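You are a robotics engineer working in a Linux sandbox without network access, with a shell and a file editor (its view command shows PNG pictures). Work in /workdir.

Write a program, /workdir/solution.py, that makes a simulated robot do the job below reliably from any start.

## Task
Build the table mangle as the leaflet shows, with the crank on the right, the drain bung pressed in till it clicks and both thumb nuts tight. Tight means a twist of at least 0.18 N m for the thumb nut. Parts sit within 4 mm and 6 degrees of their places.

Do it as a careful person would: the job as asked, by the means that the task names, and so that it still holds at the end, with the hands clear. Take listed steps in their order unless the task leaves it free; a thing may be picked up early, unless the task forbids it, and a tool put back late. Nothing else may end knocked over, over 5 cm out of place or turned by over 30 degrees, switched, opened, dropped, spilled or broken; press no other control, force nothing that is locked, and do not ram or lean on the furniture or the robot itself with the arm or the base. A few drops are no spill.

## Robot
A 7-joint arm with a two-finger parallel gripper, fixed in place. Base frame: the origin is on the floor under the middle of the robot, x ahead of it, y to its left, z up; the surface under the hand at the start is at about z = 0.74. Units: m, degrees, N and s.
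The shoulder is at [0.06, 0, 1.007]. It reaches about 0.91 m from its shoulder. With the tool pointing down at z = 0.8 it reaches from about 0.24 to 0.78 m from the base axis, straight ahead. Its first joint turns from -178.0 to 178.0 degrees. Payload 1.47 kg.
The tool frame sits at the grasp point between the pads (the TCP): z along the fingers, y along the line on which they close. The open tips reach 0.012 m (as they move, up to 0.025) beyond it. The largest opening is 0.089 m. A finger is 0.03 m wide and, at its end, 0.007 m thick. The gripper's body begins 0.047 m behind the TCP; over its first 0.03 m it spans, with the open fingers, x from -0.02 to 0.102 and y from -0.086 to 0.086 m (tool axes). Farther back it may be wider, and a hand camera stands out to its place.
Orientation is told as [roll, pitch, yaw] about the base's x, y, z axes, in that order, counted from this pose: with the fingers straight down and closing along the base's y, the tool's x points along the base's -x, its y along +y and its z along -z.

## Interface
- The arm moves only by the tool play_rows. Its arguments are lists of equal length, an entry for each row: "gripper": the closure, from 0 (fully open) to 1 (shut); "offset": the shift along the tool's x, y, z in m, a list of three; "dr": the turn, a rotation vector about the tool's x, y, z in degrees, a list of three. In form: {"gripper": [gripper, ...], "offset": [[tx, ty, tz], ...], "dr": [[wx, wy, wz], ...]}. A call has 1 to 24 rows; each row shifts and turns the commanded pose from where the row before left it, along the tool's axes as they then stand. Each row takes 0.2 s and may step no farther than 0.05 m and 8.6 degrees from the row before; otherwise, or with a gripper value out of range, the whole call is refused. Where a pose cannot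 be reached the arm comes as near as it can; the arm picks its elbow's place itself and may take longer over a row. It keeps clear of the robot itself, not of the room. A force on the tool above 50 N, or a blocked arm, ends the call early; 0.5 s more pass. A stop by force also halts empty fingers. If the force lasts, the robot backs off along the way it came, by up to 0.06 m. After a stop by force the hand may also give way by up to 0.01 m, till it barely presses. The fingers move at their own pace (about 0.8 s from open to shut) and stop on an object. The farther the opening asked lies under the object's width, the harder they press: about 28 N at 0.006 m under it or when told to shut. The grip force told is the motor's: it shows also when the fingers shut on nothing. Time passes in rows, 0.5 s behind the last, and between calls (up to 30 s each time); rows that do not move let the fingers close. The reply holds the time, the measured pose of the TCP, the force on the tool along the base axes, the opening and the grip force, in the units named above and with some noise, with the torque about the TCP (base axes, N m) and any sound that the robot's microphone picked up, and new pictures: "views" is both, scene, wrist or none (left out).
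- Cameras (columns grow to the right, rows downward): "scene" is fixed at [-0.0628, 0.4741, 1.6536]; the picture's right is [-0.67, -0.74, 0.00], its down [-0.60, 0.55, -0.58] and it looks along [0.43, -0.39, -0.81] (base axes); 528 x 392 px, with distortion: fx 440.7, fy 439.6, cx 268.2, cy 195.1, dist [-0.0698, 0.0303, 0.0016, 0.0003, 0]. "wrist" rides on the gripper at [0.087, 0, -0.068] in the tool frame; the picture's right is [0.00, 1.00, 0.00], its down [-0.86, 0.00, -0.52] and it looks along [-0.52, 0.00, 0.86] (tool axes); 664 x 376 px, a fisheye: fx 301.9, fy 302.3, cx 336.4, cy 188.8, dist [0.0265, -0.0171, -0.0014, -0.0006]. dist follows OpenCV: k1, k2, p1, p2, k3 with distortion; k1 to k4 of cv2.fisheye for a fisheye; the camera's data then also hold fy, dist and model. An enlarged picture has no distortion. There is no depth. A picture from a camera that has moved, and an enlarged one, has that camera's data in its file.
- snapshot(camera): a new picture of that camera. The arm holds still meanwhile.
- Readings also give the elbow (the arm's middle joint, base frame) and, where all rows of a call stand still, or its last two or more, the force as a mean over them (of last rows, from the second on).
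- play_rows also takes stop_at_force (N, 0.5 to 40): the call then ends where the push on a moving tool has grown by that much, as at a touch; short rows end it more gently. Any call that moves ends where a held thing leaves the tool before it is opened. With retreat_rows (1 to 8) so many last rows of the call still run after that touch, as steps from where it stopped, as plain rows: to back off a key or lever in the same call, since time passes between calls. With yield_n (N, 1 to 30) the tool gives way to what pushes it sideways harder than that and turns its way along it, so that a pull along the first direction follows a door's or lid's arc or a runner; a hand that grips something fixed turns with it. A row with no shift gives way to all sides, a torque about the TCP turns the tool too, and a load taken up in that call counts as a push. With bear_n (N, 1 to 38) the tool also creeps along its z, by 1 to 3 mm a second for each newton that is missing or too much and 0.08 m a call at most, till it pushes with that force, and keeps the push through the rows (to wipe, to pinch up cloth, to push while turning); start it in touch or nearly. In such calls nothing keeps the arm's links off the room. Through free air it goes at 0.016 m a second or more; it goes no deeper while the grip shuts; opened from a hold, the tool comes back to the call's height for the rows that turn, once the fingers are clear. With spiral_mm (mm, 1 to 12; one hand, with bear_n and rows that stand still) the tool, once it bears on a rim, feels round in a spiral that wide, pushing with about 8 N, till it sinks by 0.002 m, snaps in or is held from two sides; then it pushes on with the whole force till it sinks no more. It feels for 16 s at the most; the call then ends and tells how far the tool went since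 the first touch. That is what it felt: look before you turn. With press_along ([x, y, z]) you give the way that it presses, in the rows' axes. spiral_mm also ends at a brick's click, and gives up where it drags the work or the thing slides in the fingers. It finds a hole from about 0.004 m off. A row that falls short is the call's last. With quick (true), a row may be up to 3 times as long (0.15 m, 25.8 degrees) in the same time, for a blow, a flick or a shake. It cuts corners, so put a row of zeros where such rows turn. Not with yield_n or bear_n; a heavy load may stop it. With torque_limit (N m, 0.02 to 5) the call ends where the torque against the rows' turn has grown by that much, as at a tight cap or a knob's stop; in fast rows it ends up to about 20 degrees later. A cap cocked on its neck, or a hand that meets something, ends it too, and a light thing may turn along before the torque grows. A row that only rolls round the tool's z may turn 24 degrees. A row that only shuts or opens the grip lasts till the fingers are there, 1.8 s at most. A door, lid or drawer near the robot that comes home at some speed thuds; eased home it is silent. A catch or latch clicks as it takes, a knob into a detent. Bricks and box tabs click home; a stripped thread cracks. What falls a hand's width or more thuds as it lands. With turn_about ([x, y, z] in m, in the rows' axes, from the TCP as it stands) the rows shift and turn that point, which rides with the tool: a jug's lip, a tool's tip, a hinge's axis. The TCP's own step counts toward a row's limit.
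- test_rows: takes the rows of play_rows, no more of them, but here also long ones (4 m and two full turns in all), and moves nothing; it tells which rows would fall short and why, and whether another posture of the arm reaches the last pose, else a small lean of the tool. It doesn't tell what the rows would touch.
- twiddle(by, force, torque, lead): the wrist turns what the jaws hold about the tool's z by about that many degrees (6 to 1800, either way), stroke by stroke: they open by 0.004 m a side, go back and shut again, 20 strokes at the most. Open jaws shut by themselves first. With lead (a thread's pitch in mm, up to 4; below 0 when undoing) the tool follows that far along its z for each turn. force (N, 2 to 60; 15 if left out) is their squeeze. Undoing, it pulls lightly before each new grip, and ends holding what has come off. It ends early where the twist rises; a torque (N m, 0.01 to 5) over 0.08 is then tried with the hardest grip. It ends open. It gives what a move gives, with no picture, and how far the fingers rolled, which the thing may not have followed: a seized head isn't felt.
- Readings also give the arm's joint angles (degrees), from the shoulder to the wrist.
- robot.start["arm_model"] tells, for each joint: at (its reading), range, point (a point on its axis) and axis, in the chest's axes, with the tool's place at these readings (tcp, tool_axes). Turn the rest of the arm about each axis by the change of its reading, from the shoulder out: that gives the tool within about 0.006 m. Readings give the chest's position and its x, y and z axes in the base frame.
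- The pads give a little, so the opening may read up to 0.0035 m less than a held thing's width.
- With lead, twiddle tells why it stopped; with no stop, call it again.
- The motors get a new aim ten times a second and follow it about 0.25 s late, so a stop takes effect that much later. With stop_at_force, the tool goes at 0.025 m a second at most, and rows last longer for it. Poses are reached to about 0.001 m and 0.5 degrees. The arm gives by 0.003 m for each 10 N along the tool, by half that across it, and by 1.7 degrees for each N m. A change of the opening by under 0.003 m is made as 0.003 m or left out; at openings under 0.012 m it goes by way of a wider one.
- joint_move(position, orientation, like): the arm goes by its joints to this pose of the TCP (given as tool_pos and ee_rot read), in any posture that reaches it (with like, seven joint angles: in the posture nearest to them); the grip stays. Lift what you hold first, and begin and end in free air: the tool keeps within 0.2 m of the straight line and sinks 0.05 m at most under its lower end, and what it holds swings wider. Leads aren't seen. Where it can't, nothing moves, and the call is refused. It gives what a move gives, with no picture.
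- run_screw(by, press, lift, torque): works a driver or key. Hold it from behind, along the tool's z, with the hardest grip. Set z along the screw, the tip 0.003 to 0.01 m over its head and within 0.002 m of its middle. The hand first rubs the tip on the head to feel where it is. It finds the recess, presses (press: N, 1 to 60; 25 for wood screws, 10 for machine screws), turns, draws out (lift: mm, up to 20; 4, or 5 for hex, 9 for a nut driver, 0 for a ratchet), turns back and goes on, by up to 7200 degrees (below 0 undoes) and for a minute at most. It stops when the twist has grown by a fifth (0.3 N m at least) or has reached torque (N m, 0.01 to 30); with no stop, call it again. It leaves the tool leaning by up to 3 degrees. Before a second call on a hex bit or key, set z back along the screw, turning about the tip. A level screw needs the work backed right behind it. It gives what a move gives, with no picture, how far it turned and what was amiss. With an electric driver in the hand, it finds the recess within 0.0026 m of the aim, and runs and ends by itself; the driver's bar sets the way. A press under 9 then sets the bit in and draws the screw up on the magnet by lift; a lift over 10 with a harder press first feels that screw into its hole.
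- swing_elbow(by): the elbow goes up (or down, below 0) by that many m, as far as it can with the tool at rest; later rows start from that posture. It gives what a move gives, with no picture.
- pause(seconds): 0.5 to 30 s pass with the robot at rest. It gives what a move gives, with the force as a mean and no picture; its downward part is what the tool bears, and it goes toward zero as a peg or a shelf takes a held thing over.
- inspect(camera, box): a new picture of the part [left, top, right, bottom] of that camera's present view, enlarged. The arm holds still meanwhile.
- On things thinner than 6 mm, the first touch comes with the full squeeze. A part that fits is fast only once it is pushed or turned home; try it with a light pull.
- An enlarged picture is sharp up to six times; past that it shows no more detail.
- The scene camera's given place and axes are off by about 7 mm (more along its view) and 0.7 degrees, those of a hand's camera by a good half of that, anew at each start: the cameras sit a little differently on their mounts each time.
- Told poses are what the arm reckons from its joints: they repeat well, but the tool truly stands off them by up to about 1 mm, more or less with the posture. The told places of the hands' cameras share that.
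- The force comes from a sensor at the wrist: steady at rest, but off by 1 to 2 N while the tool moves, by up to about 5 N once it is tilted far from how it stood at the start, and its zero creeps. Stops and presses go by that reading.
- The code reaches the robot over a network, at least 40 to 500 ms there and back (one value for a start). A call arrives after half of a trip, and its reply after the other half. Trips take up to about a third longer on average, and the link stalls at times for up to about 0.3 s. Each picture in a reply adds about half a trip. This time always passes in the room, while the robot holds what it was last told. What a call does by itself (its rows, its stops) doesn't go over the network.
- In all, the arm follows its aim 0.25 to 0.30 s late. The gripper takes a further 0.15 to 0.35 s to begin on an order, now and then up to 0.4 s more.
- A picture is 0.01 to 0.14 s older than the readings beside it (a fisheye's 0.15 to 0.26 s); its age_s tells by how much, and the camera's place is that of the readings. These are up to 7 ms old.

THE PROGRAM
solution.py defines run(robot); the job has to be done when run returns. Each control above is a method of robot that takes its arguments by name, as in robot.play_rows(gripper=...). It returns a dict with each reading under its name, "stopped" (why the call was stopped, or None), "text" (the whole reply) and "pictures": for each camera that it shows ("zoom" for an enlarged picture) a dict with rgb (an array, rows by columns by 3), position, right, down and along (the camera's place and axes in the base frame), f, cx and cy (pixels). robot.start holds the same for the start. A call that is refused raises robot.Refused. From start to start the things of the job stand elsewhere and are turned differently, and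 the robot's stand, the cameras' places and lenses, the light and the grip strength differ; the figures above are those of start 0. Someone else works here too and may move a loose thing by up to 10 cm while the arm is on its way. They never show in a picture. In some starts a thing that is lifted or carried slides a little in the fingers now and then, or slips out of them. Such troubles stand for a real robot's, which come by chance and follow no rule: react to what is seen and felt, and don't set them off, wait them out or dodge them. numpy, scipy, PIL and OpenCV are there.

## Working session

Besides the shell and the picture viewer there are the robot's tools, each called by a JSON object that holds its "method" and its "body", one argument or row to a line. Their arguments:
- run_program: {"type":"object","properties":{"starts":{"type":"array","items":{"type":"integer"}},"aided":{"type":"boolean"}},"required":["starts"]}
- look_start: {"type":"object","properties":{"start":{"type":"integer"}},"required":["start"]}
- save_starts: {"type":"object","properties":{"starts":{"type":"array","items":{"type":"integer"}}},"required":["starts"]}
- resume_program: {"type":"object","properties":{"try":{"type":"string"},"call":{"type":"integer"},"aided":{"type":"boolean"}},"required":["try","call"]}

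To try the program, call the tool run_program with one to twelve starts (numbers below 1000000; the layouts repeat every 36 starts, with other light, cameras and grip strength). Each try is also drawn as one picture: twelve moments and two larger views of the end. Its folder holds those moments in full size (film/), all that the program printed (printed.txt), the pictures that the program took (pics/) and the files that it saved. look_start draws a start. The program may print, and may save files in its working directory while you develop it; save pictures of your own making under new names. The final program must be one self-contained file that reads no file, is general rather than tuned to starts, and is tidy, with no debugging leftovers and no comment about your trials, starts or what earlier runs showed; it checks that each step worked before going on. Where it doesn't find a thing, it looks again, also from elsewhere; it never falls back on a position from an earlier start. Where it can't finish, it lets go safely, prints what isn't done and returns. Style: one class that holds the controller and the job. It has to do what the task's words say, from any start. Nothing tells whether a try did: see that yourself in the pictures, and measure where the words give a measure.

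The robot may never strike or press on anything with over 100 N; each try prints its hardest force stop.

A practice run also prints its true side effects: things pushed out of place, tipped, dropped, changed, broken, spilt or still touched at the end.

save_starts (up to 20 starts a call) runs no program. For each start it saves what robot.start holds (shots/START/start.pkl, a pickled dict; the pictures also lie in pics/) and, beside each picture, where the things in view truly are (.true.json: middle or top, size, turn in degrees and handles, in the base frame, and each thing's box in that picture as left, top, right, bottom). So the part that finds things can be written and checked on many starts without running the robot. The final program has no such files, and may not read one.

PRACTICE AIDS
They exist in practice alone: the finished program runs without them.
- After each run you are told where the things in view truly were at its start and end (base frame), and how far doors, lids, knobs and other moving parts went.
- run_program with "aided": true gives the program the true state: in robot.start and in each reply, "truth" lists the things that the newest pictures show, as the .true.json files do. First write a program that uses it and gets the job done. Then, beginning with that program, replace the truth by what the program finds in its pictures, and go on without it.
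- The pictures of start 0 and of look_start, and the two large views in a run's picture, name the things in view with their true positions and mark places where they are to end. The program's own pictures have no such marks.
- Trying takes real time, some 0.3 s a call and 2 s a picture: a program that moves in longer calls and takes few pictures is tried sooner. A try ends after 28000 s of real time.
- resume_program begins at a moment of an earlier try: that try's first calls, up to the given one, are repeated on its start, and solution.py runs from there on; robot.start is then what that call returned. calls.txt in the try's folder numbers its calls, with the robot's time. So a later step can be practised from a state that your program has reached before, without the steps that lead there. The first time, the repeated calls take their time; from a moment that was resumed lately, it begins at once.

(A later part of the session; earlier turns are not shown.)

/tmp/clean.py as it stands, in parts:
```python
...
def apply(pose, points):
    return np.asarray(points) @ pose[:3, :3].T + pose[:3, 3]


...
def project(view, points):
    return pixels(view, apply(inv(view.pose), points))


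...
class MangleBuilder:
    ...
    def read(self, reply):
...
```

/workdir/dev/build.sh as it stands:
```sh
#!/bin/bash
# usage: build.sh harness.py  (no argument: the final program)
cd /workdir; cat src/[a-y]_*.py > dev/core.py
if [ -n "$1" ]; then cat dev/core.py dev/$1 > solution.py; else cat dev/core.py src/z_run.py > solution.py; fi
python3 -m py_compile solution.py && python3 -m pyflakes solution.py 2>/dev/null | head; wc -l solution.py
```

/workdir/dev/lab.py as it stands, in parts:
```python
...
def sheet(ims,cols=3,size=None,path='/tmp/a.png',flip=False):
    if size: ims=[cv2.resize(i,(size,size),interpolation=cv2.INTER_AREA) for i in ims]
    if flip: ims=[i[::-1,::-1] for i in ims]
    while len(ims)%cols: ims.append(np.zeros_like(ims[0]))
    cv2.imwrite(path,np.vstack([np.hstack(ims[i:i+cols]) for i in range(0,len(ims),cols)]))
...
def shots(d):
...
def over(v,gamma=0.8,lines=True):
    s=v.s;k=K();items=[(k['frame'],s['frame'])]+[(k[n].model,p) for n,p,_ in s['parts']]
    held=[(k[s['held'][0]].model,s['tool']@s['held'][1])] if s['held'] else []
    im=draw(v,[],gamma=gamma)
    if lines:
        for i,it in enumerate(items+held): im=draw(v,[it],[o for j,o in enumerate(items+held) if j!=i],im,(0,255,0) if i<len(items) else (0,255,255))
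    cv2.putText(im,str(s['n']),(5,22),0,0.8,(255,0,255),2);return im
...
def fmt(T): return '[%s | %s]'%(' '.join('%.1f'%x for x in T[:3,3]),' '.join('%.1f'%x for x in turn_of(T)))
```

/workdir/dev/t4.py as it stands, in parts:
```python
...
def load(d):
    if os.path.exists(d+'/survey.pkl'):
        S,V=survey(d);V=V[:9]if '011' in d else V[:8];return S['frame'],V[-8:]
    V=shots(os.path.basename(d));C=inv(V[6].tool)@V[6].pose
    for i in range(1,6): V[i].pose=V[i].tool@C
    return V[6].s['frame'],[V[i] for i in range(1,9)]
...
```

```bash
cd /workdir; cp /tmp/clean.py solution.py; cat src/b_models.py src/d_arm.py
```

```text
# ---------------------------------------------------------------- the kit and the hand

SIDES = (-1, 1)
BOARD_HEIGHT = 749.0
POST_X, POST_TOP, STUD_Y, STUD_TOP = 105.0, 171.0, 20.5, 195.0
DRAIN, SLOT_Y, CRANK_RADIUS = (55.0, -28.0), 57.9, 45.0
RAIL_TOP = 14.0


def frame_solids():
    solids = [block((-125, 125), (-60, 68), (0, 13))]
    post = ((11.45, 13), (28, 13), (28, POST_TOP), (13.45, POST_TOP), (11.45, POST_TOP - 3.2))
    for s in SIDES:
        solids += [np.array([(s * x, t * y, z) for x in (96, 114) for y, z in post]) for t in SIDES]
        solids += [block((s * 96, s * 114), (-11.45, 11.45), (13, 50)),
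                   lathe(((POST_TOP, 3), (STUD_TOP - 1, 3), (STUD_TOP, 2)), at=(s * POST_X, s * STUD_Y, 0)),
                   block((-50, 50), (s * 45, s * 48), (13, 17)),
                   block((s * 90, s * 93), (-20, 20), (13, 17)),
                   block((s * 72, s * 86.3), (50, 54.6), (13, 40)),
                   block((s * 72, s * 86.3), (61.2, 66), (13, 40)),
                   block((s * 86.3, s * 90.7), (50, 66), (13, 37))]
    return solids


def drain_solids():
    return [lathe(((3.5, 5.5), (3.7, 5.5)), at=(*DRAIN, 0))]


def pan_solids():
    solids = [block((-88, 88), (-43, 43), (0, 3.5)), *drain_solids()]
    for s in SIDES:
        solids += [block((-88, 88), (s * 40.6, s * 43), (3.5, 20)),
                   block((s * 85.6, s * 88), (-40.6, 40.6), (3.5, 20))]
    return solids


def bung_solids():
    return [lathe(((4, 8.5), (24, 8.5), (26, 7))), lathe(((0, 2.5), (1, 4), (2.5, 4.8), (4, 5)))]


def flanges(foot, top):
    """The four lips by which a slider embraces the posts."""
    outline = ((12.5, foot), (12.5, top), (9.55, top), (9.55, foot + 3), (11, foot))
    return [np.array([(s * x, t * y, z) for y in (10.95, 15.4) for x, z in outline])
            for s in SIDES for t in SIDES]


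def bearing_solids():
    base = ((9, 0), (10.95, 2.5), (10.95, 14))
    cheek = ((5.5, 14), (10.95, 14), (10.95, 26), (9, 26), (5.5, 21))
    return ([np.array([(x, s * y, z) for x in (-12.5, 12.5) for s in SIDES for y, z in base])]
            + [np.array([(x, s * y, z) for x in (-12.5, 12.5) for y, z in cheek]) for s in SIDES]
            + flanges(0, 26))


def block_solids():
    return [block((-12.4, 12.4), (-10.95, 10.95), (5.8, 24)), block((-8.8, 8.8), (-9, 9), (0, 5.8)),
            lathe(((24, 3.95), (31, 3.95), (33, 2.75)))] + flanges(5.8, 24)


def roller_body():
    return lathe(((-85, 20), (-83, 22), (83, 22), (85, 20)), "x")


def crank_roller_solids():
    return [roller_body(), lathe(((-91, 12), (91, 12)), "x"), lathe(((-116, 5), (134, 5)), "x")]


def crank_solids():
    return [block((134, 138), (-7.6, 52), (-8, 8)), lathe(((138, 7), (171, 7)), "x", at=(0, CRANK_RADIUS, 0))]


def plain_roller_solids():
    return [roller_body(), lathe(((-94, 13), (-92, 15), (92, 15), (94, 13)), "x"),
            lathe(((-114, 11), (114, 11)), "x")]


def spring_solids():
    bend = [(1.3 * np.cos(a), 6.4 + 1.3 * np.sin(a)) for a in np.radians(range(0, 91, 18))]
    return [lathe([(2.2 - h, r) for h, r in bend] + [(19.6 + h, r) for h, r in bend])]


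def bar_solids():
    return [block((-120, 120), (-28, 28), (0, 12))] + [
        lathe(((12, 3.75), (12.2, 3.75)), at=(s * POST_X, s * STUD_Y, 0)) for s in SIDES]


def nut_solids():
    return [lathe(((5, 14.55), (16, 14.55))), lathe(((0.2, 7.9), (5, 7.9))),
            lathe(((16, 3.15), (16.2, 3.15))), lathe(((0, 4.1), (0.2, 4.1)))]


def crank_room_solids():
    """Where the crank and the hand that lowers it need the board free."""
    return [block((125, 180), (-25, 85), (0, 80))]


def guard_solids():
    return [block((-85, 85), (-2.5, 2.5), (0, 60))]


def rail_solids():
    """The two strips on the board between which the guard stands at first."""
    return [block((-60, 60), (s * 3, s * 11), (0, RAIL_TOP)) for s in SIDES]


def kit():
    """What is known of each kind of part.

    size, core: of its painted body and its middle. period: the turn about its z that leaves it the same (0: any).
    rests: the ways it can lie, the usual one first. slack: how much higher and more tilted it may lie.
    flip: a half turn that leaves it looking nearly the same. mark: what then tells its ends apart.
    holds: where a large one can be held, across which way (none: any) and how wide it is there.
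    lost_at: where one of them got out of hand.
    """
    def kind(solids, paint, count, size, period, rests, slack=(0, 0, 0)):
        model = model_of(solids, 0.7 if max(size) < 40 else 2)
        rests = [resting(model, rest) for rest in rests]
        return Record(model=model, paint=paint, count=count, size=np.array(size), period=period, rests=rests,
                      core=model.middle, slack=slack, small=max(size) < 40, flip=None, lost_at=None)

    def rolled(first, last, step):
        return [spin("x", angle) for angle in range(first, last, step)]

    upright, on_side, on_end, upturned = np.eye(4), spin("x", 90), spin("y", 90), spin("x", 180)
    leaning = rolled(-90, 0, 45) + rolled(45, 91, 45)
    kinds = {
        "pan": kind(pan_solids(), "steel", 1, (176, 86, 20), 360, [upright, *leaning], (2, 2, 2)),
        "bung": kind(bung_solids(), "black", 1, (17, 17, 26), 0, [upright, on_end, upturned]),
        "bearing": kind(bearing_solids(), "gold", 2, (25, 28, 26), 180, [upright, on_end, on_side, upturned]),
        "crank roller": kind(crank_roller_solids() + crank_solids(), "cream", 1, (170, 44, 44), 360,
                             rolled(-19, 341, 36), (6, 8, 2)),
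        "plain roller": kind(plain_roller_solids(), "slate", 1, (170, 44, 44), 180, [upright], (7, 0, 2)),
        "block": kind(block_solids(), "black", 2, (25, 28, 30), 180, [upright, on_end, on_side, upturned]),
        "spring": kind(spring_solids(), "wire", 2, (16, 16, 21), 0, [upright, on_end]),
        "bar": kind(bar_solids(), "copper", 1, (240, 56, 12), 180, [upright, *leaning], (9, 3, 4)),
        "nut": kind(nut_solids(), "gold", 2, (29, 29, 16), 0, [upright, upturned, on_end]),
        "guard": kind(guard_solids(), "blue", 1, (170, 5, 60), 180, rolled(0, 180, 30), (2, 5, 1))}
    for name, entry in kinds.items():
        entry.name = name
    kinds["crank roller"].core = np.zeros(3)
    along, across, upward = np.eye(3)
    holds = {"pan": [((0, 26, -26, 55, -55), [0], [10], across, 86), ((0, 45, -45), (-41.8, 41.8), [13], across, 2.5),
                     ((-86.8, 86.8), [0], [13], along, 2.5)],
             "crank roller": [((0, 26, -26, 55), [0], [0], np.zeros(3), 44)],
             "plain roller": [((0, 26, -26, 55, -55), [0], [0], np.zeros(3), 44)],
             "bar": [(range(-90, 91, 30), [0], [6], across, 56), (range(-90, 91, 45), (-14, 14), [6], upward, 12)],
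             "guard": [((0, 35, -35, 70, -70), [0], [45], across, 5)]}
    for name, rows in holds.items():
        kinds[name].holds = [(point, way, width) for *places, way, width in rows for point in block(*places)]
    kinds["pan"].flip, kinds["pan"].mark = spin("z", 180), model_of(drain_solids(), 0.7)
    kinds["bung"].flip, kinds["bung"].mark = shift(z=28) @ upturned, kinds["bung"].model
    return kinds


def righted(kind, pose):
    """Of the poses that look alike, the one with the part's y level or its z upward."""
    if kind.name == "plain roller":
        return pose @ spin("x", np.degrees(np.arctan2(-pose[2, 1], pose[2, 2])))
    if kind.period == 0:
        pose = pose @ spin("z", np.degrees(np.arctan2(pose[2, 1], pose[2, 0])))
    if kind.name in ("guard", "spring") and pose[2, 2] < 0:
        return pose @ shift(z=2 * kind.model.middle[2]) @ spin("y", 180)
    return pose


FULL_OPENING = 88.8


def link_angle(gap):
    """The fingers swing on 55 mm links; this is their angle from the tool's z, in radians."""
    return np.arcsin(gap / 110 - 0.149)


def tip_reach(gap):
    """How far the finger tips stand beyond the TCP."""
    return 55 * np.cos(link_angle(gap)) - 30


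@lru_cache(maxsize=None)
def fingers_model(gap):
    half, tip, angle = gap / 2, tip_reach(gap), link_angle(gap) + 0.42
    knuckle = (35 + 60 * np.sin(angle), 60 * np.cos(angle) - 97)
    inner = ((half + 2, tip - 42), (half + 17, tip - 42), (12, -80), (30, -80))
    outer = ((half + 8, tip - 40), (half + 16, tip - 40), knuckle, (46, -98), (36, -98))
    solids = []
    for s in SIDES:
        solids += [block((-15, 15), (s * half, s * (half + 7)), (tip - 42, tip)),
                   block((-15, 15), (s * (half + 7), s * (half + 13.5)), (tip - 42, tip - 11)),
                   np.array([(x, s * y, z) for x in (-15, 15) for y, z in inner]),
                   np.array([(x, s * y, z) for x in (-7, 7) for y, z in outer])]
    return model_of(solids, 3)


@lru_cache(maxsize=None)
def hand_model():
    """The gripper's body, the camera on its strut, the box across from it and the wrist."""
    return model_of([np.vstack([block((-20, 32), (-51, 51), [-47]), block((-37, 37), (-50, 50), [-155])]),
                     block((74, 112), (-15, 15), (-100, -58)),
                     np.vstack([block((84, 92), (-6, 6), (-96, -80)), block((26, 34), (-6, 6), (-142, -124))]),
                     block((-57, -28), (-19, 19), (-125, -81)),
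                     lathe(((-290, 50), (-155, 50)), sides=12)], 3)


def forearm_solids():
    return [lathe(((-260, 70), (30, 70), (55, 40)), sides=12)]


def neighbour_solids():
    """The leaflet behind the board, the basket at its left end and the shelf overhead."""
    return [np.vstack([block((-212, 212), (191, 340), [-9]), block((-212, 212), (331, 345), [280])]),
            block((-680, -418), (-190, 230), (-9, 85)), block((-500, 500), (0, 345), (710, 740))]

# ---------------------------------------------------------------- the arm's postures and ways

SHOULDER = np.array([60.0, 0.0, 1007.0])
UPPER_ARM, FOREARM = 297.7, 351.2
CAMERA_PLACE, CAMERA_AXIS = np.array([87.0, 0.0, -68.0]), np.array([-0.518, 0.0, 0.855])
READY_PLACE, READY_JOINTS = (330, 0, 1060), (0, -32, 0, 130, 0, 82, 0)


def posture(tool):
    """The wrist's place (from the shoulder), bend and roll, and the forearm's way, with the elbow up."""
    along = tool[:3, 2]
    flange = tool[:3, 3] - 247 * along - SHOULDER
    forearm = unit(flange * [1, 1, 0] - 100 * UP)
    for _ in range(5):
        outward = unit(forearm - (forearm @ along) * along)
        wrist = flange - 76 * outward
        span = norm(wrist)
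        fold = np.arccos(np.clip((span ** 2 + FOREARM ** 2 - UPPER_ARM ** 2) / (2 * span * FOREARM), -1, 1))
        pitch = np.arcsin(wrist[2] / span) - fold - np.radians(12.75)
        forearm = np.cos(pitch) * unit(wrist * [1, 1, 0]) + np.sin(pitch) * UP
    return wrist, angle_between(forearm, along), angle_between(outward, tool[:3, 0]), forearm


def swivel(wrist, direction):
    """How far a direction points to the side of the upright plane through the shoulder and the wrist."""
    return np.degrees(np.arcsin(unit(direction) @ unit(np.cross(wrist, UP))))


def forearm_poses(tool):
    """The forearm with the elbow up, and with it swung out behind a hand that leans sideways."""
    wrist, _, _, forearm = posture(tool)
    return [shift(*SHOULDER + wrist) @ twist(angle * unit(wrist)) @ twist(swing(UP, forearm))
            for angle in (0, 1.2 * swivel(wrist, -tool[:3, 2]))]


def strain(tool):
    """0 for a tool pose that the arm takes with ease, 1 at the edge of what it can take."""
    wrist, bend, roll, _ = posture(tool)
    span, out = norm(wrist), wrist @ unit(tool[:3, 3] * [1, 1, 0])
    return max(0, (span - 590) / 52, (200 - span) / 55, (170 - out) / 90,
               (roll - 100) / 60, (35 - bend) / 22, (bend - 135) / 30)


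def effort(tool):
    """The cost of working at a tool pose; the fingers had best close on a level line, and lean little sideways."""
    return (10 * max(strain(tool), strain(shift(z=40) @ tool)) ** 4 + 6 * abs(tool[2, 1])
            + (swivel(tool[:3, 3], tool[:3, 2]) / 45) ** 2)


def way_out(tool):
    """The direction in which the fingers come off a part: as near to upward as their pads allow."""
    return unit(UP - tool[2, 1] * tool[:3, 1])


def within_reach(tool):
    """The tool pose, drawn toward the robot as far as the arm's length needs."""
    while norm(posture(tool)[0]) > 642 and norm(tool[:2, 3]) > 400:
        tool = shift(*-4 * unit(tool[:3, 3] * [1, 1, 0])) @ tool
    return tool


def hand_at(heading, lean=0.0):
    """Fingers down, the camera toward the heading; a positive lean lowers the camera."""
    return spin("z", heading) @ spin("y", lean) @ FINGERS_DOWN


def blend(start, goal, count):
    """Poses from start to goal that turn the hand the way round that the wrist allows."""
    leans = [swing(-UP, pose[:3, 2]) for pose in (start, goal)]
    headings = [bearing_of((twist(-lean) @ pose)[:3, 0]) for lean, pose in zip(leans, (start, goal))]
    azimuths = [bearing_of(pose[:3, 3]) for pose in (start, goal)]
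    headings = [azimuth + wrap(heading - azimuth) for heading, azimuth in zip(headings, azimuths)]
    ends = np.array([[*pose[:3, 3], *lean, heading] for pose, lean, heading in zip((start, goal), leans, headings)])
    return [shift(*row[:3]) @ twist(row[3:6]) @ hand_at(row[6]) for row in np.linspace(*ends, count)]


def grip_of(at, heading, lean, width, play, cost=0.0, excess=2.5):
    """A way to hold a part: the middle of the finger tips at a point, opening by play a side.

    Once they have shut, the opening may exceed the width by the excess.
    """
    pose = shift(*at) @ hand_at(heading, lean) @ shift(z=-tip_reach(width))
    return Record(pose=pose, width=width, play=play, cost=cost + abs(lean) / 5, excess=excess)


def hover_over(kind, pose, grip, height):
    """The tool pose on the way to a grip at which the finger tips are that high over the part."""
    tool = pose @ grip.pose
    up = way_out(tool)
    depth = extent(kind.model, pose, up)[1] - extent(fingers_model(round(grip.width)), tool, up)[0]
    return shift(*(depth + height) * up) @ tool


def twins(kind, pose):
    """The poses that a part's symmetry makes equal to this one."""
    return [pose @ spin("z", turn) for turn in range(0, 360, kind.period or 15)]


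def levelled(kind, pose):
    """The pose turned the least way that lets the part rest on the board."""
    upward = max([*pose[:3, :3].T, *-pose[:3, :3].T], key=lambda axis: axis[2])
    if "roller" in kind.name:
        upward = unit(UP - pose[2, 0] * pose[:3, 0])
    return twist(swing(upward, UP)) @ pose


def above_board(grip, pose):
    """Whether the hand stays off the board while it opens round a part that rests there."""
    models = (hand_model(), fingers_model(round(grip.width)), fingers_model(round(min(grip.width + 16, FULL_OPENING))))
    return lowest_point([(model, pose) for model in models]) > 1.2


def is_firm(kind, grip):
    """Whether the pads meet a part where it is as wide as the grip expects."""
    x, y, z = apply(inv(grip.pose), kind.model.skin).T
    between = y[(abs(x) < 14) & (z < tip_reach(grip.width) - 2)]
    return len(between) > 0 and np.ptp(between) > grip.width - 1.5


def small_grips(kind, pose):
    """Grips on a small part at a level pose; the steeply leaning ones tip it over toward upright."""
    middle, axis = apply(pose, kind.model.middle), pose[:3, 2]
    if abs(axis[2]) < 0.7:
        headings = bearing_of(axis) + np.arange(0, 360, 180 if kind.name == "spring" else 90)
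    else:
        headings = bearing_of(pose[:3, 0]) + np.arange(0, 360, 90 if kind.period else 30)
    leans = [(lean, 0) for lean in (0, 8, -8, 16, -16, 28, -28, 42, -42)]
    leans += [(35, -90), (-55, 90), (25, -75), (-50, 75), (-25, 75), (50, -75)] * (kind.name != "bung")
    for heading, (lean, turn) in product(headings, leans):
        hand = hand_at(heading, lean)
        tipped = twist(-turn * hand[:3, 1])
        rest = resting(kind.model, tipped @ pose)
        width = np.ptp(extent(kind.model, pose, hand[:3, 1]))
        if turn and rest[2, 2] < axis[2] + 0.5:
            continue
        aside = unit(tipped[2, :3] * [1, 1, 0]) if turn else hand[:3, 0]
        for back, up in product((0, 2, 4, 6) if turn else (0, 6, -6, 11, -11), (-4, -1, 1, 3, 5)):
            cost = (abs(back) + up) / 3 + 4 * abs(axis @ hand[:3, 1]) + 3 * (up > 3) + abs(lean + turn) / 5 * bool(turn)
            grip = grip_of(middle + up * UP + back * aside, heading, lean, width, 3, cost)
            grip.pose, grip.rest, grip.tips = inv(pose) @ grip.pose, rest, bool(turn)
            if is_firm(kind, grip):
                yield grip


def large_grips(kind, pose):
    """Grips on a large part at a level pose, at those of its holds whose width lies about level."""
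    rest = resting(kind.model, pose)
    for (point, across, width), end, lean in product(kind.holds, SIDES, range(-60, 61, 15)):
        way = pose[:3, :3] @ across if any(across) else np.cross(pose[:3, 0], UP)
        slants = product([0], (8, 3, -2)) if any(across) else product((0, 15, -15, 28, -28), (10, 3))
        for roll, depth in slants if abs(way[2]) < 0.5 else ():
            grip = grip_of(apply(pose, point), bearing_of(end * way) + 90, lean, width,
                           min(2 if roll else 4, (FULL_OPENING - width) / 2), norm(point - kind.core) / 10 - depth / 3)
            grip.pose = spin("x", roll) @ inv(pose) @ grip.pose @ shift(z=depth)
            grip.rest, grip.tips = rest, False
            yield grip


def moving_grips(kind, pose):
    """Grips for setting a part down elsewhere, each with the rest it then has; those that tip it come first."""
    grips = (small_grips if kind.small else large_grips)(kind, levelled(kind, pose))
    return sorted((grip for grip in grips if above_board(grip, grip.rest @ grip.pose)),
                  key=lambda grip: (not grip.tips, grip.cost))


def onward_grips(kind, rest, grips):
    """Some ways to take on a part that was let go at a rest: by the given grips if they suit it, else by tipping it."""
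    level = resting(kind.model, levelled(kind, rest))
    turned = [Record(pose=twin @ grip.pose, width=grip.width) for grip in grips for twin in twins(kind, np.eye(4))]
    for choices, count in ((turned, 2), ((grip for grip in moving_grips(kind, level) if grip.tips), 4)):
        suited = [Record(pose=inv(rest) @ level @ grip.pose, width=grip.width) for grip in choices
                  if abs((level @ grip.pose)[2, 1]) < 0.1 and above_board(grip, level @ grip.pose)]
        if suited:
            return suited[:count]
    return []
```

```bash
cd /workdir; cp -r src src_ctx11a; cat dev/ed.py; cat dev/resume.sh; cat dev/sum.sh; python3 - <<'EOF'
import pickle
s=pickle.load(open('/workdir/shots/0/start.pkl','rb'))
print([ (j['range']) for j in s['arm_model']['joints']] if 'joints' in s['arm_model'] else s['arm_model'])
EOF
grep -n "SLIP guard" runs/041_start61/log.txt; awk '/SLIP guard/{f=1} f' runs/041_start61/log.txt | cut -c1-230 | head -60
```

```text
def sub(f,a,b,n=1):
    f='/workdir/'+f; s=open(f).read(); assert s.count(a)>=1,(f,a); open(f,'w').write(s.replace(a,b) if n==0 else s.replace(a,b,n))
def cut(f,a,b,new):
    """replace from the start of a up to the start of b"""
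    f='/workdir/'+f; s=open(f).read(); i=s.index(a); j=s.index(b,i+1) if b else len(s); open(f,'w').write(s[:i]+new+s[j:])
A,B,C,D,E,F,H='src/a_geometry.py','src/b_models.py','src/c_vision.py','src/d_arm.py','src/e_class.py','src/f_job.py','dev/h_log.py'
#!/bin/bash
# usage: resume.sh RUN STEP [LAST]; builds solution.py to go on from that step, prints the call
cd /workdir; dev/build.sh h_log.py; d=$(basename $(ls -d runs/$1*|head -1))
echo "RESUME=('$d',$2); LAST=${3:-99}" >> solution.py; grep "== $2 " runs/$d/log.txt; echo $d
#!/bin/bash
# usage: sum.sh NNN [width lines]: troubles of a batch
cd /workdir; for d in runs/$1*; do echo "--- $d $(tail -1 $d/log.txt)"; grep 'SAY\|SLIP\|leant\|PUSH\|PRESS\|Error\|ROBOT [^hf]' $d/log.txt | grep -v "slipped out\|ROBOT stopped: the push\|ROBOT touch\|held thing left\|twist at the wrist\|had to be pushed\|the push on the tool" | sed 's/SAY Trouble: //; s/after [0-9.]* s, [0-9]* mm//; s/  */ /g' | cut -c1-${2:-130} | head -${3:-14}; done
{'at': [92.73, -33.28, -68.98, 113.09, -31.22, 81.52, -147.44], 'range': [[-175.0, 175.0], [-116.0, 118.0], [-175.0, 175.0], [-3.0, 181.0], [-175.0, 175.0], [-95.0, 178.0], [-175.0, 175.0]], 'point': [[0.06, 0.0, 0.0], [0.06, 0.0, 0.0], [0.0677, -0.1606, 0.245], [0.1159, -0.1425, 0.2553], [0.4314, 0.0109, 0.2706], [0.4314, 0.0109, 0.2706], [0.4956, 0.0517, 0.1736]], 'axis': [[0.0, 0.0, 1.0], [-0.9989, -0.0477, 0.0], [0.0262, -0.5481, 0.836], [-0.3954, 0.7624, 0.5122], [0.8343, 0.5314, -0.1469], [-0.5373, 0.8434, -0.0006], [0.0008, -0.0002, -1.0]], 'slides': [False, False, False, False, False, False, False], 'tcp': [0.4957, 0.0516, 0.0238], 'tool_axes': [[-1.0, 0.001, -0.0008], [0.001, 1.0, -0.0002], [0.0008, -0.0002, -1.0]]}
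158:  891   SLIP guard after 10.3 s, 226 mm [81.4 113.9 55.2 | -9.2 -0.1 -0.1] call 400
  891   SLIP guard after 10.3 s, 226 mm [81.4 113.9 55.2 | -9.2 -0.1 -0.1] call 400
  891   FORGET guard [81.4 113.9 55.2 | -9.2 -0.1 -0.1] pic 74 merit 0.84 firm 0.85
  891 SAY Trouble: the guard slipped out of the fingers. pic 74 call 400
  906    frame 0.75 608 [0.5 -0.1 0.5 | 0.0 0.0 -0.0]
  906   seat guard pic 75 merit 0.09 sup 0.38 n 221 off 5.0 [0.9 62.6 12.6 | -0.4 -0.1 0.9]
  926     match guard 1.65 sup 0.96 n 824 [132.1 188.3 10.2 | 89.6 -6.5 1.2] pics [76, 77, 78, 79]
  926   stock () {'fallen': True} ['guard[132.1 188.3 10.2 | 89.6 -6.5 1.2]'] missing [] 4.5s
  943   FORGET guard [132.1 188.3 10.2 | 89.6 -6.5 1.2] pic 82 merit 1.48 firm 0.83
  943     match guard 1.59 sup 0.95 n 858 [129.0 128.1 8.8 | -0.5 123.6 123.8] pics [80, 81, 82]
  950   plan None 0.0s
  950   plan None 0.0s
  950   plan None 0.0s
  950   plan cost 15.2 lift 0.0 take [129.0 128.1 8.8 | -89.8 -0.4 -5.6] grip [33.6 -21.4 30.0 | 10.7 -122.0 -122.0] 1.1s
  964 SAY Trouble: the arm fell short. pic 83 call 428
  980   plan None 0.0s
  980   plan None 0.0s
  980   plan None 0.0s
  980   plan cost 16.1 lift 0.0 take [129.0 128.1 8.8 | -89.8 -0.4 -5.6] grip [33.6 -21.4 30.0 | 10.7 -122.0 -122.0] 1.1s
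  993 SAY Trouble: the arm fell short. pic 84 call 440
 1007   plan None 0.0s
 1007   plan None 0.0s
 1007   plan None 0.0s
 1007   plan cost 15.4 lift 0.0 take [129.0 128.1 8.8 | -89.8 -0.4 -5.6] grip [33.6 -21.4 30.0 | -89.8 -7.9 7.9] 1.6s
 1020 SAY Trouble: the arm fell short. pic 85 call 451
 1034   plan None 0.0s
 1034   plan None 0.0s
 1034   plan None 0.0s
 1034   plan cost 17.2 lift 0.0 take [129.0 128.1 8.8 | -89.8 -0.4 -5.6] grip [33.6 -21.4 30.0 | 10.7 -122.0 -122.0] 0.9s
 1041    ROBOT stopped in row 4: the force on the tool passed its limit at 50 N (the readings are from after the stop); the commanded pose is now the measured one [162.8 156.5 46.8 | -5.3 -173.8 -2.9] [-70.6, 36.8, 8.1, 95.2, 1.9,
 1041 SAY Trouble: stopped in row 4: the force on the tool passed its limit at 50 N (the readings are from after the stop); the commanded pose is now the measured one. pic 86 call 459
 1057   plan None 0.0s
 1057   plan None 0.0s
 1057   plan None 0.0s
 1057   plan cost 16.5 lift 0.0 take [129.0 128.1 8.8 | -89.8 -0.4 -5.6] grip [33.6 -21.4 30.0 | 10.7 -122.0 -122.0] 1.8s
 1070 SAY Trouble: the arm fell short. pic 87 call 471
 1084   plan None 0.0s
 1084   plan None 0.0s
 1084   plan None 0.0s
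 1084   plan cost 17.5 lift 0.0 take [129.0 128.1 8.8 | -89.8 -0.4 -5.6] grip [33.6 -21.4 30.0 | -89.8 -7.9 7.9] 0.9s
 1091    ROBOT stopped in row 3: the force on the tool passed its limit at 50 N (the readings are from after the stop); the commanded pose is now the measured one [162.8 156.4 50.0 | -179.2 5.3 9.7] [-55.4, 37.5, -10.3, 93.0, 15.6
 1091 SAY Trouble: stopped in row 3: the force on the tool passed its limit at 50 N (the readings are from after the stop); the commanded pose is now the measured one. pic 88 call 479
 1104   plan None 0.0s
 1104   plan None 0.0s
 1104   plan None 0.0s
 1104   plan cost 17.7 lift 0.0 take [129.0 128.1 8.8 | -89.8 -0.4 -5.6] grip [33.6 -21.4 30.0 | -89.8 -7.9 7.9] 0.8s
 1117 SAY Trouble: the arm fell short. pic 89 call 490
 1130   plan None 0.0s
 1130   plan None 0.0s
 1130   plan None 0.0s
 1130   plan cost 17.1 lift 0.0 take [129.0 128.1 8.8 | -89.8 -0.4 -5.6] grip [33.6 -21.4 30.0 | -89.8 -7.9 7.9] 1.5s
 1143 SAY Trouble: the arm fell short. pic 90 call 501
 1157   plan None 0.0s
 1157   plan None 0.0s
 1157   plan None 0.0s
 1157   plan cost 16.0 lift 0.0 take [129.0 128.1 8.8 | -89.8 -0.4 -5.6] grip [33.6 -21.4 30.0 | 10.7 -122.0 -122.0] 0.8s
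 1170 SAY Trouble: the arm fell short. pic 91 call 512
 1184   plan None 0.0s
 1184   plan None 0.0s
 1184   plan None 0.0s
 1184   plan cost 17.2 lift 0.0 take [129.0 128.1 8.8 | -89.8 -0.4 -5.6] grip [33.6 -21.4 30.0 | -89.8 -7.9 7.9] 0.9s
```

```bash
cd /workdir; python3 dev/show.py 041_start61 80r,81r,82r,77 2 600; cat dev/show.py | head -40
```

```text
# usage: show.py RUN n1,n2,... [cols] [size] [gamma]; a number with r after it is shown raw
exec(open('/workdir/dev/lab.py').read())
a=sys.argv;V=shots(int(a[1]) if a[1].isdigit() else a[1])
sheet([over(V[int(n.rstrip('r'))],float(a[5]) if len(a)>5 else 0.8,not n.endswith('r')) for n in a[2].split(',')],int(a[3]) if len(a)>3 else 3,int(a[4]) if len(a)>4 else 500)
```

View /tmp/a.png

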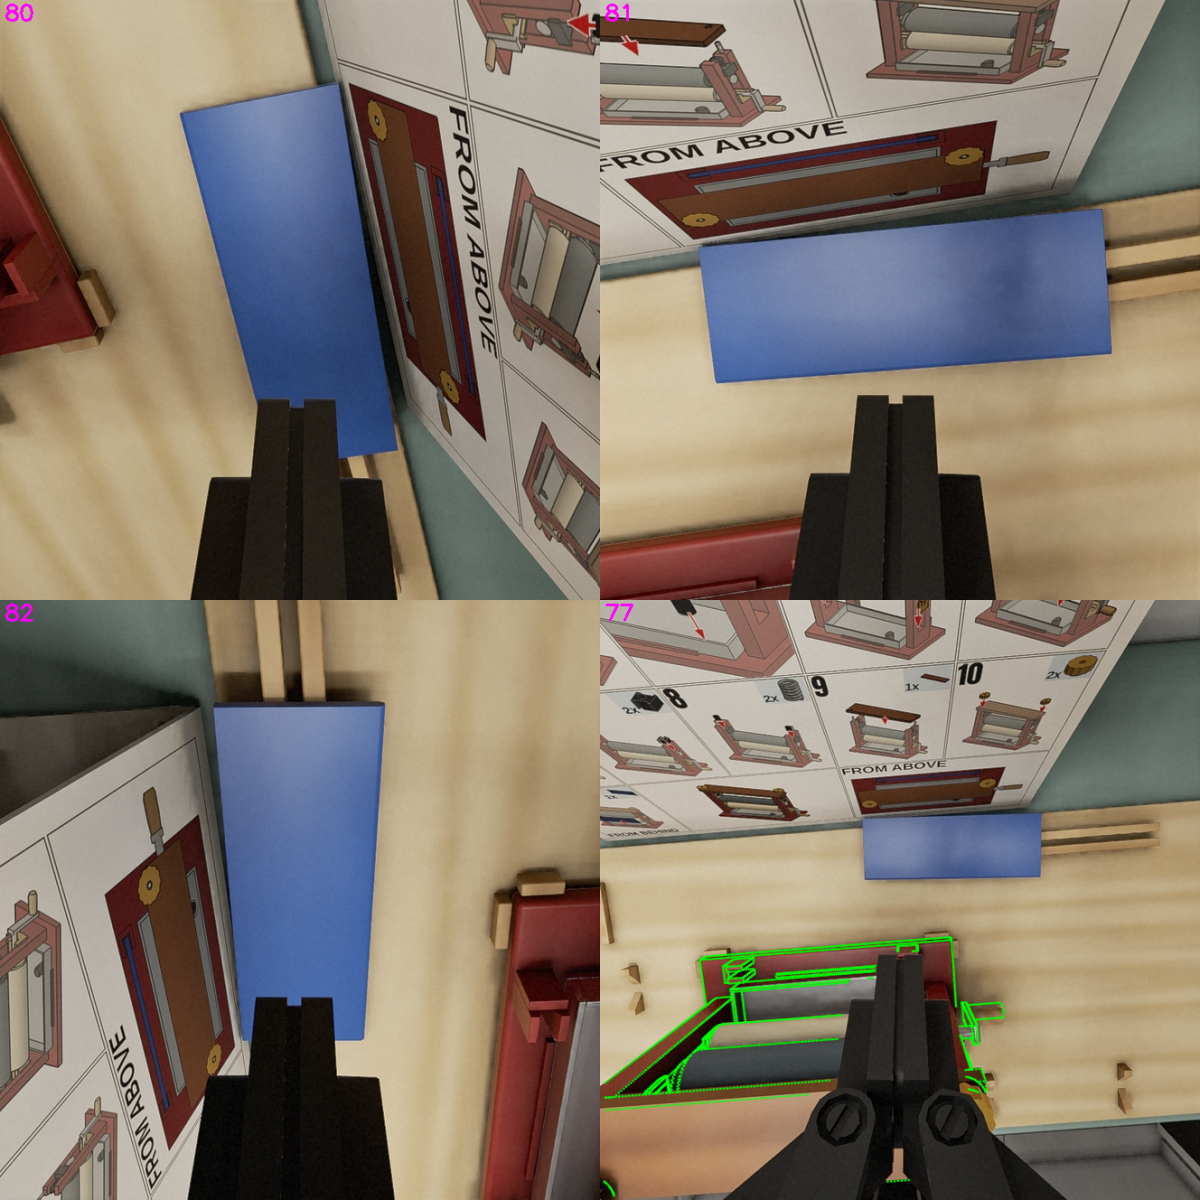

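```bash
cd /workdir; python3 - <<'EOF'
import json,glob,numpy as np
for d in sorted(glob.glob('shots/*'),key=lambda s:int(s.split('/')[1])):
    T={}
    for f in glob.glob(d+'/pics/*.true.json'):
        j=json.load(open(f)); j=j if isinstance(j,list) else j.get('things',j)
        for t in j: T[t['name']]=t
    if 'mangle leaflet' in T:
        l,b=T['mangle leaflet'],T['mangle board']
        k='centre' if 'centre' in l else 'middle'
        a=np.radians(b.get('turn',b.get('turn_deg',0)))
        dd=(np.array(l[k])-b[k])*1000
        print(d,round(dd[0]*np.cos(a)+dd[1]*np.sin(a),1),round(-dd[0]*np.sin(a)+dd[1]*np.cos(a),1),round(dd[2],1),l['size'],np.degrees(a).round(),b[k])
EOF
grep "ROBOT" runs/041_start61/log.txt | tail -8 | cut -c140-330; sed -n 425,432p runs/041_start61/calls.txt; head -3 runs/041_start61/log.txt | cut -c1-200; grep "^ *[0-9]* frame" runs/041_start61/log.txt | head -1
```

```text
is now the measured one [162.8 156.5 46.8 | -5.3 -173.8 -2.9] [-70.6, 36.8, 8.1, 95.2, 1.9, 48.3, -107.0]
is now the measured one [162.8 156.4 50.0 | -179.2 5.3 9.7] [-55.4, 37.5, -10.3, 93.0, 15.6, 52.3, 64.8]
425 958.5 s play_rows
426 960.4 s play_rows
427 962.3 s play_rows
428 964.2 s play_rows
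429 965.9 s play_rows
430 968.0 s play_rows
431 970.7 s play_rows
432 974.6 s play_rows
    0 /workdir/runs/041_start61
   46   stock () {} 14 missing [] 23.5s
   46 frame [346.7 -304.0 749.0 | -0.0 -0.0 -134.9] camera [84.9 0.8 -61.0 | -24.0 -24.1 87.3]
   46 frame [346.7 -304.0 749.0 | -0.0 -0.0 -134.9] camera [84.9 0.8 -61.0 | -24.0 -24.1 87.3]Traceback (most recent call last):
  File "<stdin>", line 8, in <module>
KeyError: 'mangle board'
```

```bash
cd /workdir; python3 - <<'EOF'
import json,glob,numpy as np
for d in sorted(glob.glob('shots/*'),key=lambda s:int(s.split('/')[1])):
    T={}
    for f in glob.glob(d+'/pics/*.true.json'):
        j=json.load(open(f)); j=j if isinstance(j,list) else j.get('things',j)
        for t in j: T[t['name']]=t
    if d=='shots/0': print([T[n] for n in T if 'leaf' in n or 'board' in n or 'frame' in n])
    if 'mangle leaflet' in T and 'mangle frame' in T:
        l,b=T['mangle leaflet'],T['mangle frame']
        k='centre' if 'centre' in l else 'middle'
        key=[x for x in b if 'turn' in x or 'yaw' in x][0]
        a=np.radians(b[key])
        dd=(np.array(l[k])-b[k])*1000
        print(d,round(dd[0]*np.cos(a)+dd[1]*np.sin(a),1),round(-dd[0]*np.sin(a)+dd[1]*np.cos(a),1),round(dd[2],1),l['size'],np.degrees(a).round(),b[k])
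EOF
```

```text
[{'name': 'mangle leaflet', 'centre': [0.675, 0.03, 0.883], 'size': [0.42, 0.145, 0.287], 'yaw': -90.0, 'tilt': 0, 'foot_top_z': [0.74, 1.027], 'box': [105, 33, 280, 201]}, {'name': 'mangle frame', 'centre': [0.414, 0.03, 0.846], 'size': [0.25, 0.128, 0.195], 'yaw': -90.0, 'tilt': 0, 'foot_top_z': [0.749, 0.944], 'box': [215, 120, 322, 243]}]
shots/0 0.0 261.0 37.0 [0.42, 0.145, 0.287] -90.0 [0.414, 0.03, 0.846]
shots/3 -0.7 260.9 37.0 [0.42, 0.145, 0.287] -45.0 [0.307, 0.349, 0.846]
shots/18 0.0 261.0 37.0 [0.42, 0.145, 0.287] -90.0 [0.364, -0.02, 0.846]
shots/23 0.0 261.0 37.0 [0.42, 0.145, 0.287] -90.0 [0.414, -0.02, 0.846]
```

```bash
cd /workdir; cat dev/lab.py; cat > /tmp/t.py <<'EOF'
exec(open('/workdir/dev/lab.py').read())
V=shots('041_start61')
out=[]
for n in (2,5,76,78,79,82):
    v=V[n]; im=np.ascontiguousarray(over(v,0.8,False))
    F=v.frame if hasattr(v,'frame') else v.s['frame']
    for x in (-210,210):
        P=apply(F,np.array([[x,191+t*140,-9+t*289] for t in np.linspace(0,1,30)]))
        for p in project(v,P):
            if np.isfinite(p).all() and abs(p).max()<5000: cv2.circle(im,(int(p[0]),int(p[1])),3,(0,255,0),-1)
    out.append(im)
sheet(out,3,500)
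EOF
python3 /tmp/t.py
```

```text
import sys,time,pickle,json,glob,os
exec(''.join(open(f).read() for f in sorted(glob.glob('/workdir/src/[a-y]_*.py'))))
cv2.setNumThreads(1)
def pic(p):
    d=json.load(open(p+'.json'));d['rgb']=cv2.imread(p+'.png')[...,::-1].copy();v=view_of(d);v.told=v.pose;v.rgb=d['rgb'];return v
def survey(d):
    S=pickle.load(open(d+'/survey.pkl','rb'));V=[pic(f[:-4]) for f in sorted(glob.glob(d+'/pics/*zoom.png'))]
    if len(V)>len(S['views']): del V[11]
    for v,s in zip(V,S['views']):
        v.pose=v.told@S['mount'];v.tool=s['tool'];v.gap=s.get('gap',88.8);v.fingers=[(fingers_model(round(max(v.gap,0))),v.tool)]
    return S,V
def draw(v,items,blockers=(),im=None,col=(0,255,0),gamma=1):
    if im is None: im=(255*(v.rgb[...,::-1]/255)**gamma).astype(np.uint8).copy()
    for m,T in items:
        P,_,_=outline(v,m,T,blockers,3000)
        for u in project(v,P): cv2.circle(im,tuple(int(round(a*16)) for a in u),10,col,-1,cv2.LINE_AA,4)
    return im
def sheet(ims,cols=3,size=None,path='/tmp/a.png',flip=False):
    if size: ims=[cv2.resize(i,(size,size),interpolation=cv2.INTER_AREA) for i in ims]
    if flip: ims=[i[::-1,::-1] for i in ims]
    while len(ims)%cols: ims.append(np.zeros_like(ims[0]))
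    cv2.imwrite(path,np.vstack([np.hstack(ims[i:i+cols]) for i in range(0,len(ims),cols)]))
NAMES={'drip pan':'pan','crank roller':'crank roller','plain roller':'plain roller','bronze bearing':'bearing','pressure block':'block','pressure spring':'spring','top bar':'bar','splash guard':'guard','thumb nut':'nut','drain bung':'bung'}
def truth(n):
    t={(x['name'],tuple(x['centre'])):x for c in ('scene','wrist') for x in json.load(open(f'/workdir/shots/{n%36}/pics/000_{c}.true.json'))['things']}
    return [dict(x,name=NAMES[x['name']],c=np.array(x['centre'])*1000) for x in t.values() if x['name'] in NAMES]
def runs(): return [(int(d.split('start')[1]),d) for d in sorted(glob.glob('/workdir/runs/01[01]_*'))]
def shots(d):
    d=glob.glob('/workdir/runs/%03d_*'%d)[0] if isinstance(d,int) else glob.glob('/workdir/runs/'+d)[0]
    S=pickle.load(open(d+'/shots.pkl','rb'));F=sorted(glob.glob(d+'/pics/*zoom.png'),key=lambda f:int(os.path.basename(f).split('_')[0]));F=F[len(F)-len(S):];V={}
    class Lazy(dict):
        def __missing__(self,n):
            s,f=next((s,f) for s,f in zip(S,F) if s['n']==n)
            v=pic(f[:-4]);v.pose=s['pose'];v.s=s;v.n=n;v.tool=s['tool'];v.fingers=[(fingers_model(round(max(s['gap'],0))),v.tool)];self[n]=v;return v
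    V=Lazy();V.S=S
    return V
_K={}
def K():
    if not _K: _K.update(kit()); _K['frame']=model_of(frame_solids(),2)
    return _K
def over(v,gamma=0.8,lines=True):
    s=v.s;k=K();items=[(k['frame'],s['frame'])]+[(k[n].model,p) for n,p,_ in s['parts']]
    held=[(k[s['held'][0]].model,s['tool']@s['held'][1])] if s['held'] else []
    im=draw(v,[],gamma=gamma)
    if lines:
        for i,it in enumerate(items+held): im=draw(v,[it],[o for j,o in enumerate(items+held) if j!=i],im,(0,255,0) if i<len(items) else (0,255,255))
    cv2.putText(im,str(s['n']),(5,22),0,0.8,(255,0,255),2);return im
def builder(v,without=None,near=None):
    """a builder with the world as it was at shot v; drops the loose part of that kind nearest to near (frame coords)"""
    class R: start=pickle.load(open('/workdir/shots/0/start.pkl','rb'))
    b=MangleBuilder(R);b.frame=v.s['frame']
    b.parts=[Record(kind=b.kinds[n],pose=p,placed=pl,fallen=False,views=[]) for n,p,pl in v.s['parts']]
    if without:
        b.parts=[p for p in b.parts if not(p.kind.name==without and not p.placed and norm((inv(b.frame)@p.pose)[:2,3]-near[:2])<60)]
    return b
def fmt(T): return '[%s | %s]'%(' '.join('%.1f'%x for x in T[:3,3]),' '.join('%.1f'%x for x in turn_of(T)))
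```

View /tmp/a.png

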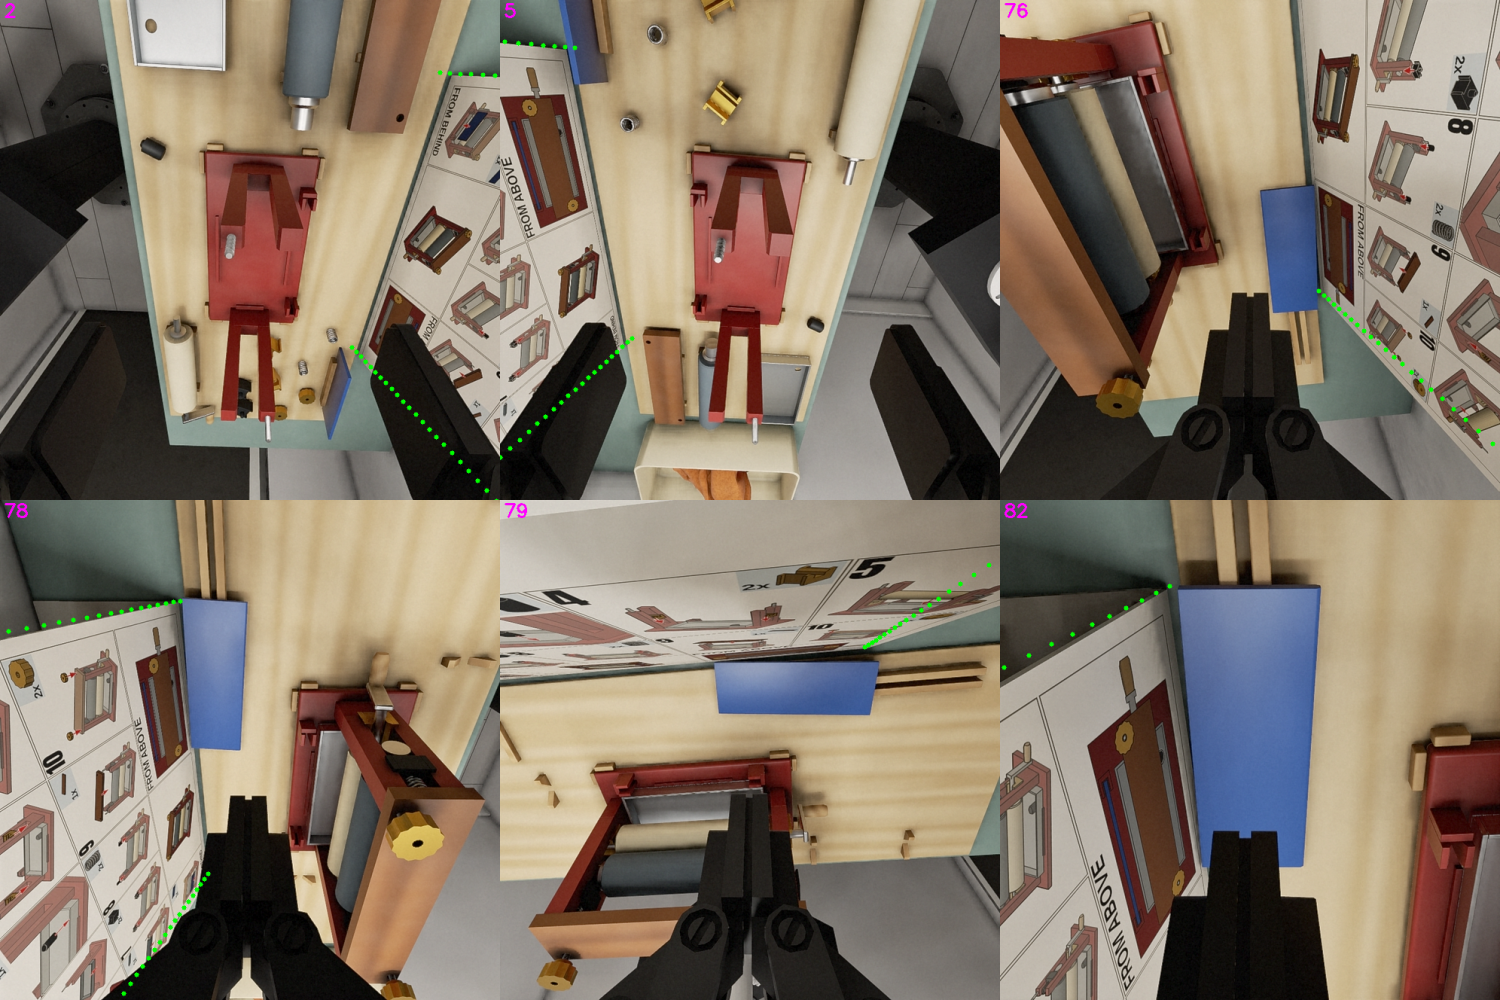

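```bash
cd /workdir; cat > /tmp/t.py <<'EOF'
exec(open('/workdir/dev/lab.py').read())
V=shots('041_start61')
out=[]
for n in (76,78,82,79):
    v=V[n]; im=np.ascontiguousarray(over(v,0.8,False))
    F=v.s['frame']; print(n,fmt(inv(F)@v.pose))
    for sl,col in ((26,(0,255,0)),(22,(0,255,255)),(18,(0,0,255)),(14,(255,0,255))):
      for x in (-210,210):
        P=apply(F,np.array([[x,191+t*287*np.tan(np.radians(sl)),-9+t*287] for t in np.linspace(0,1,30)]))
        for p in project(v,P):
            if np.isfinite(p).all() and abs(p).max()<5000: cv2.circle(im,(int(p[0]),int(p[1])),2,col,-1)
    out.append(im)
sheet(out,2,750)
EOF
python3 /tmp/t.py
```

```text
76 [-85.5 149.4 335.6 | 117.9 99.5 27.0]
78 [249.6 117.3 335.7 | 110.4 -109.7 -30.7]
82 [277.6 145.8 252.4 | 107.0 -114.3 -31.7]
79 [97.1 287.5 334.0 | 149.0 -6.5 -1.9]
```

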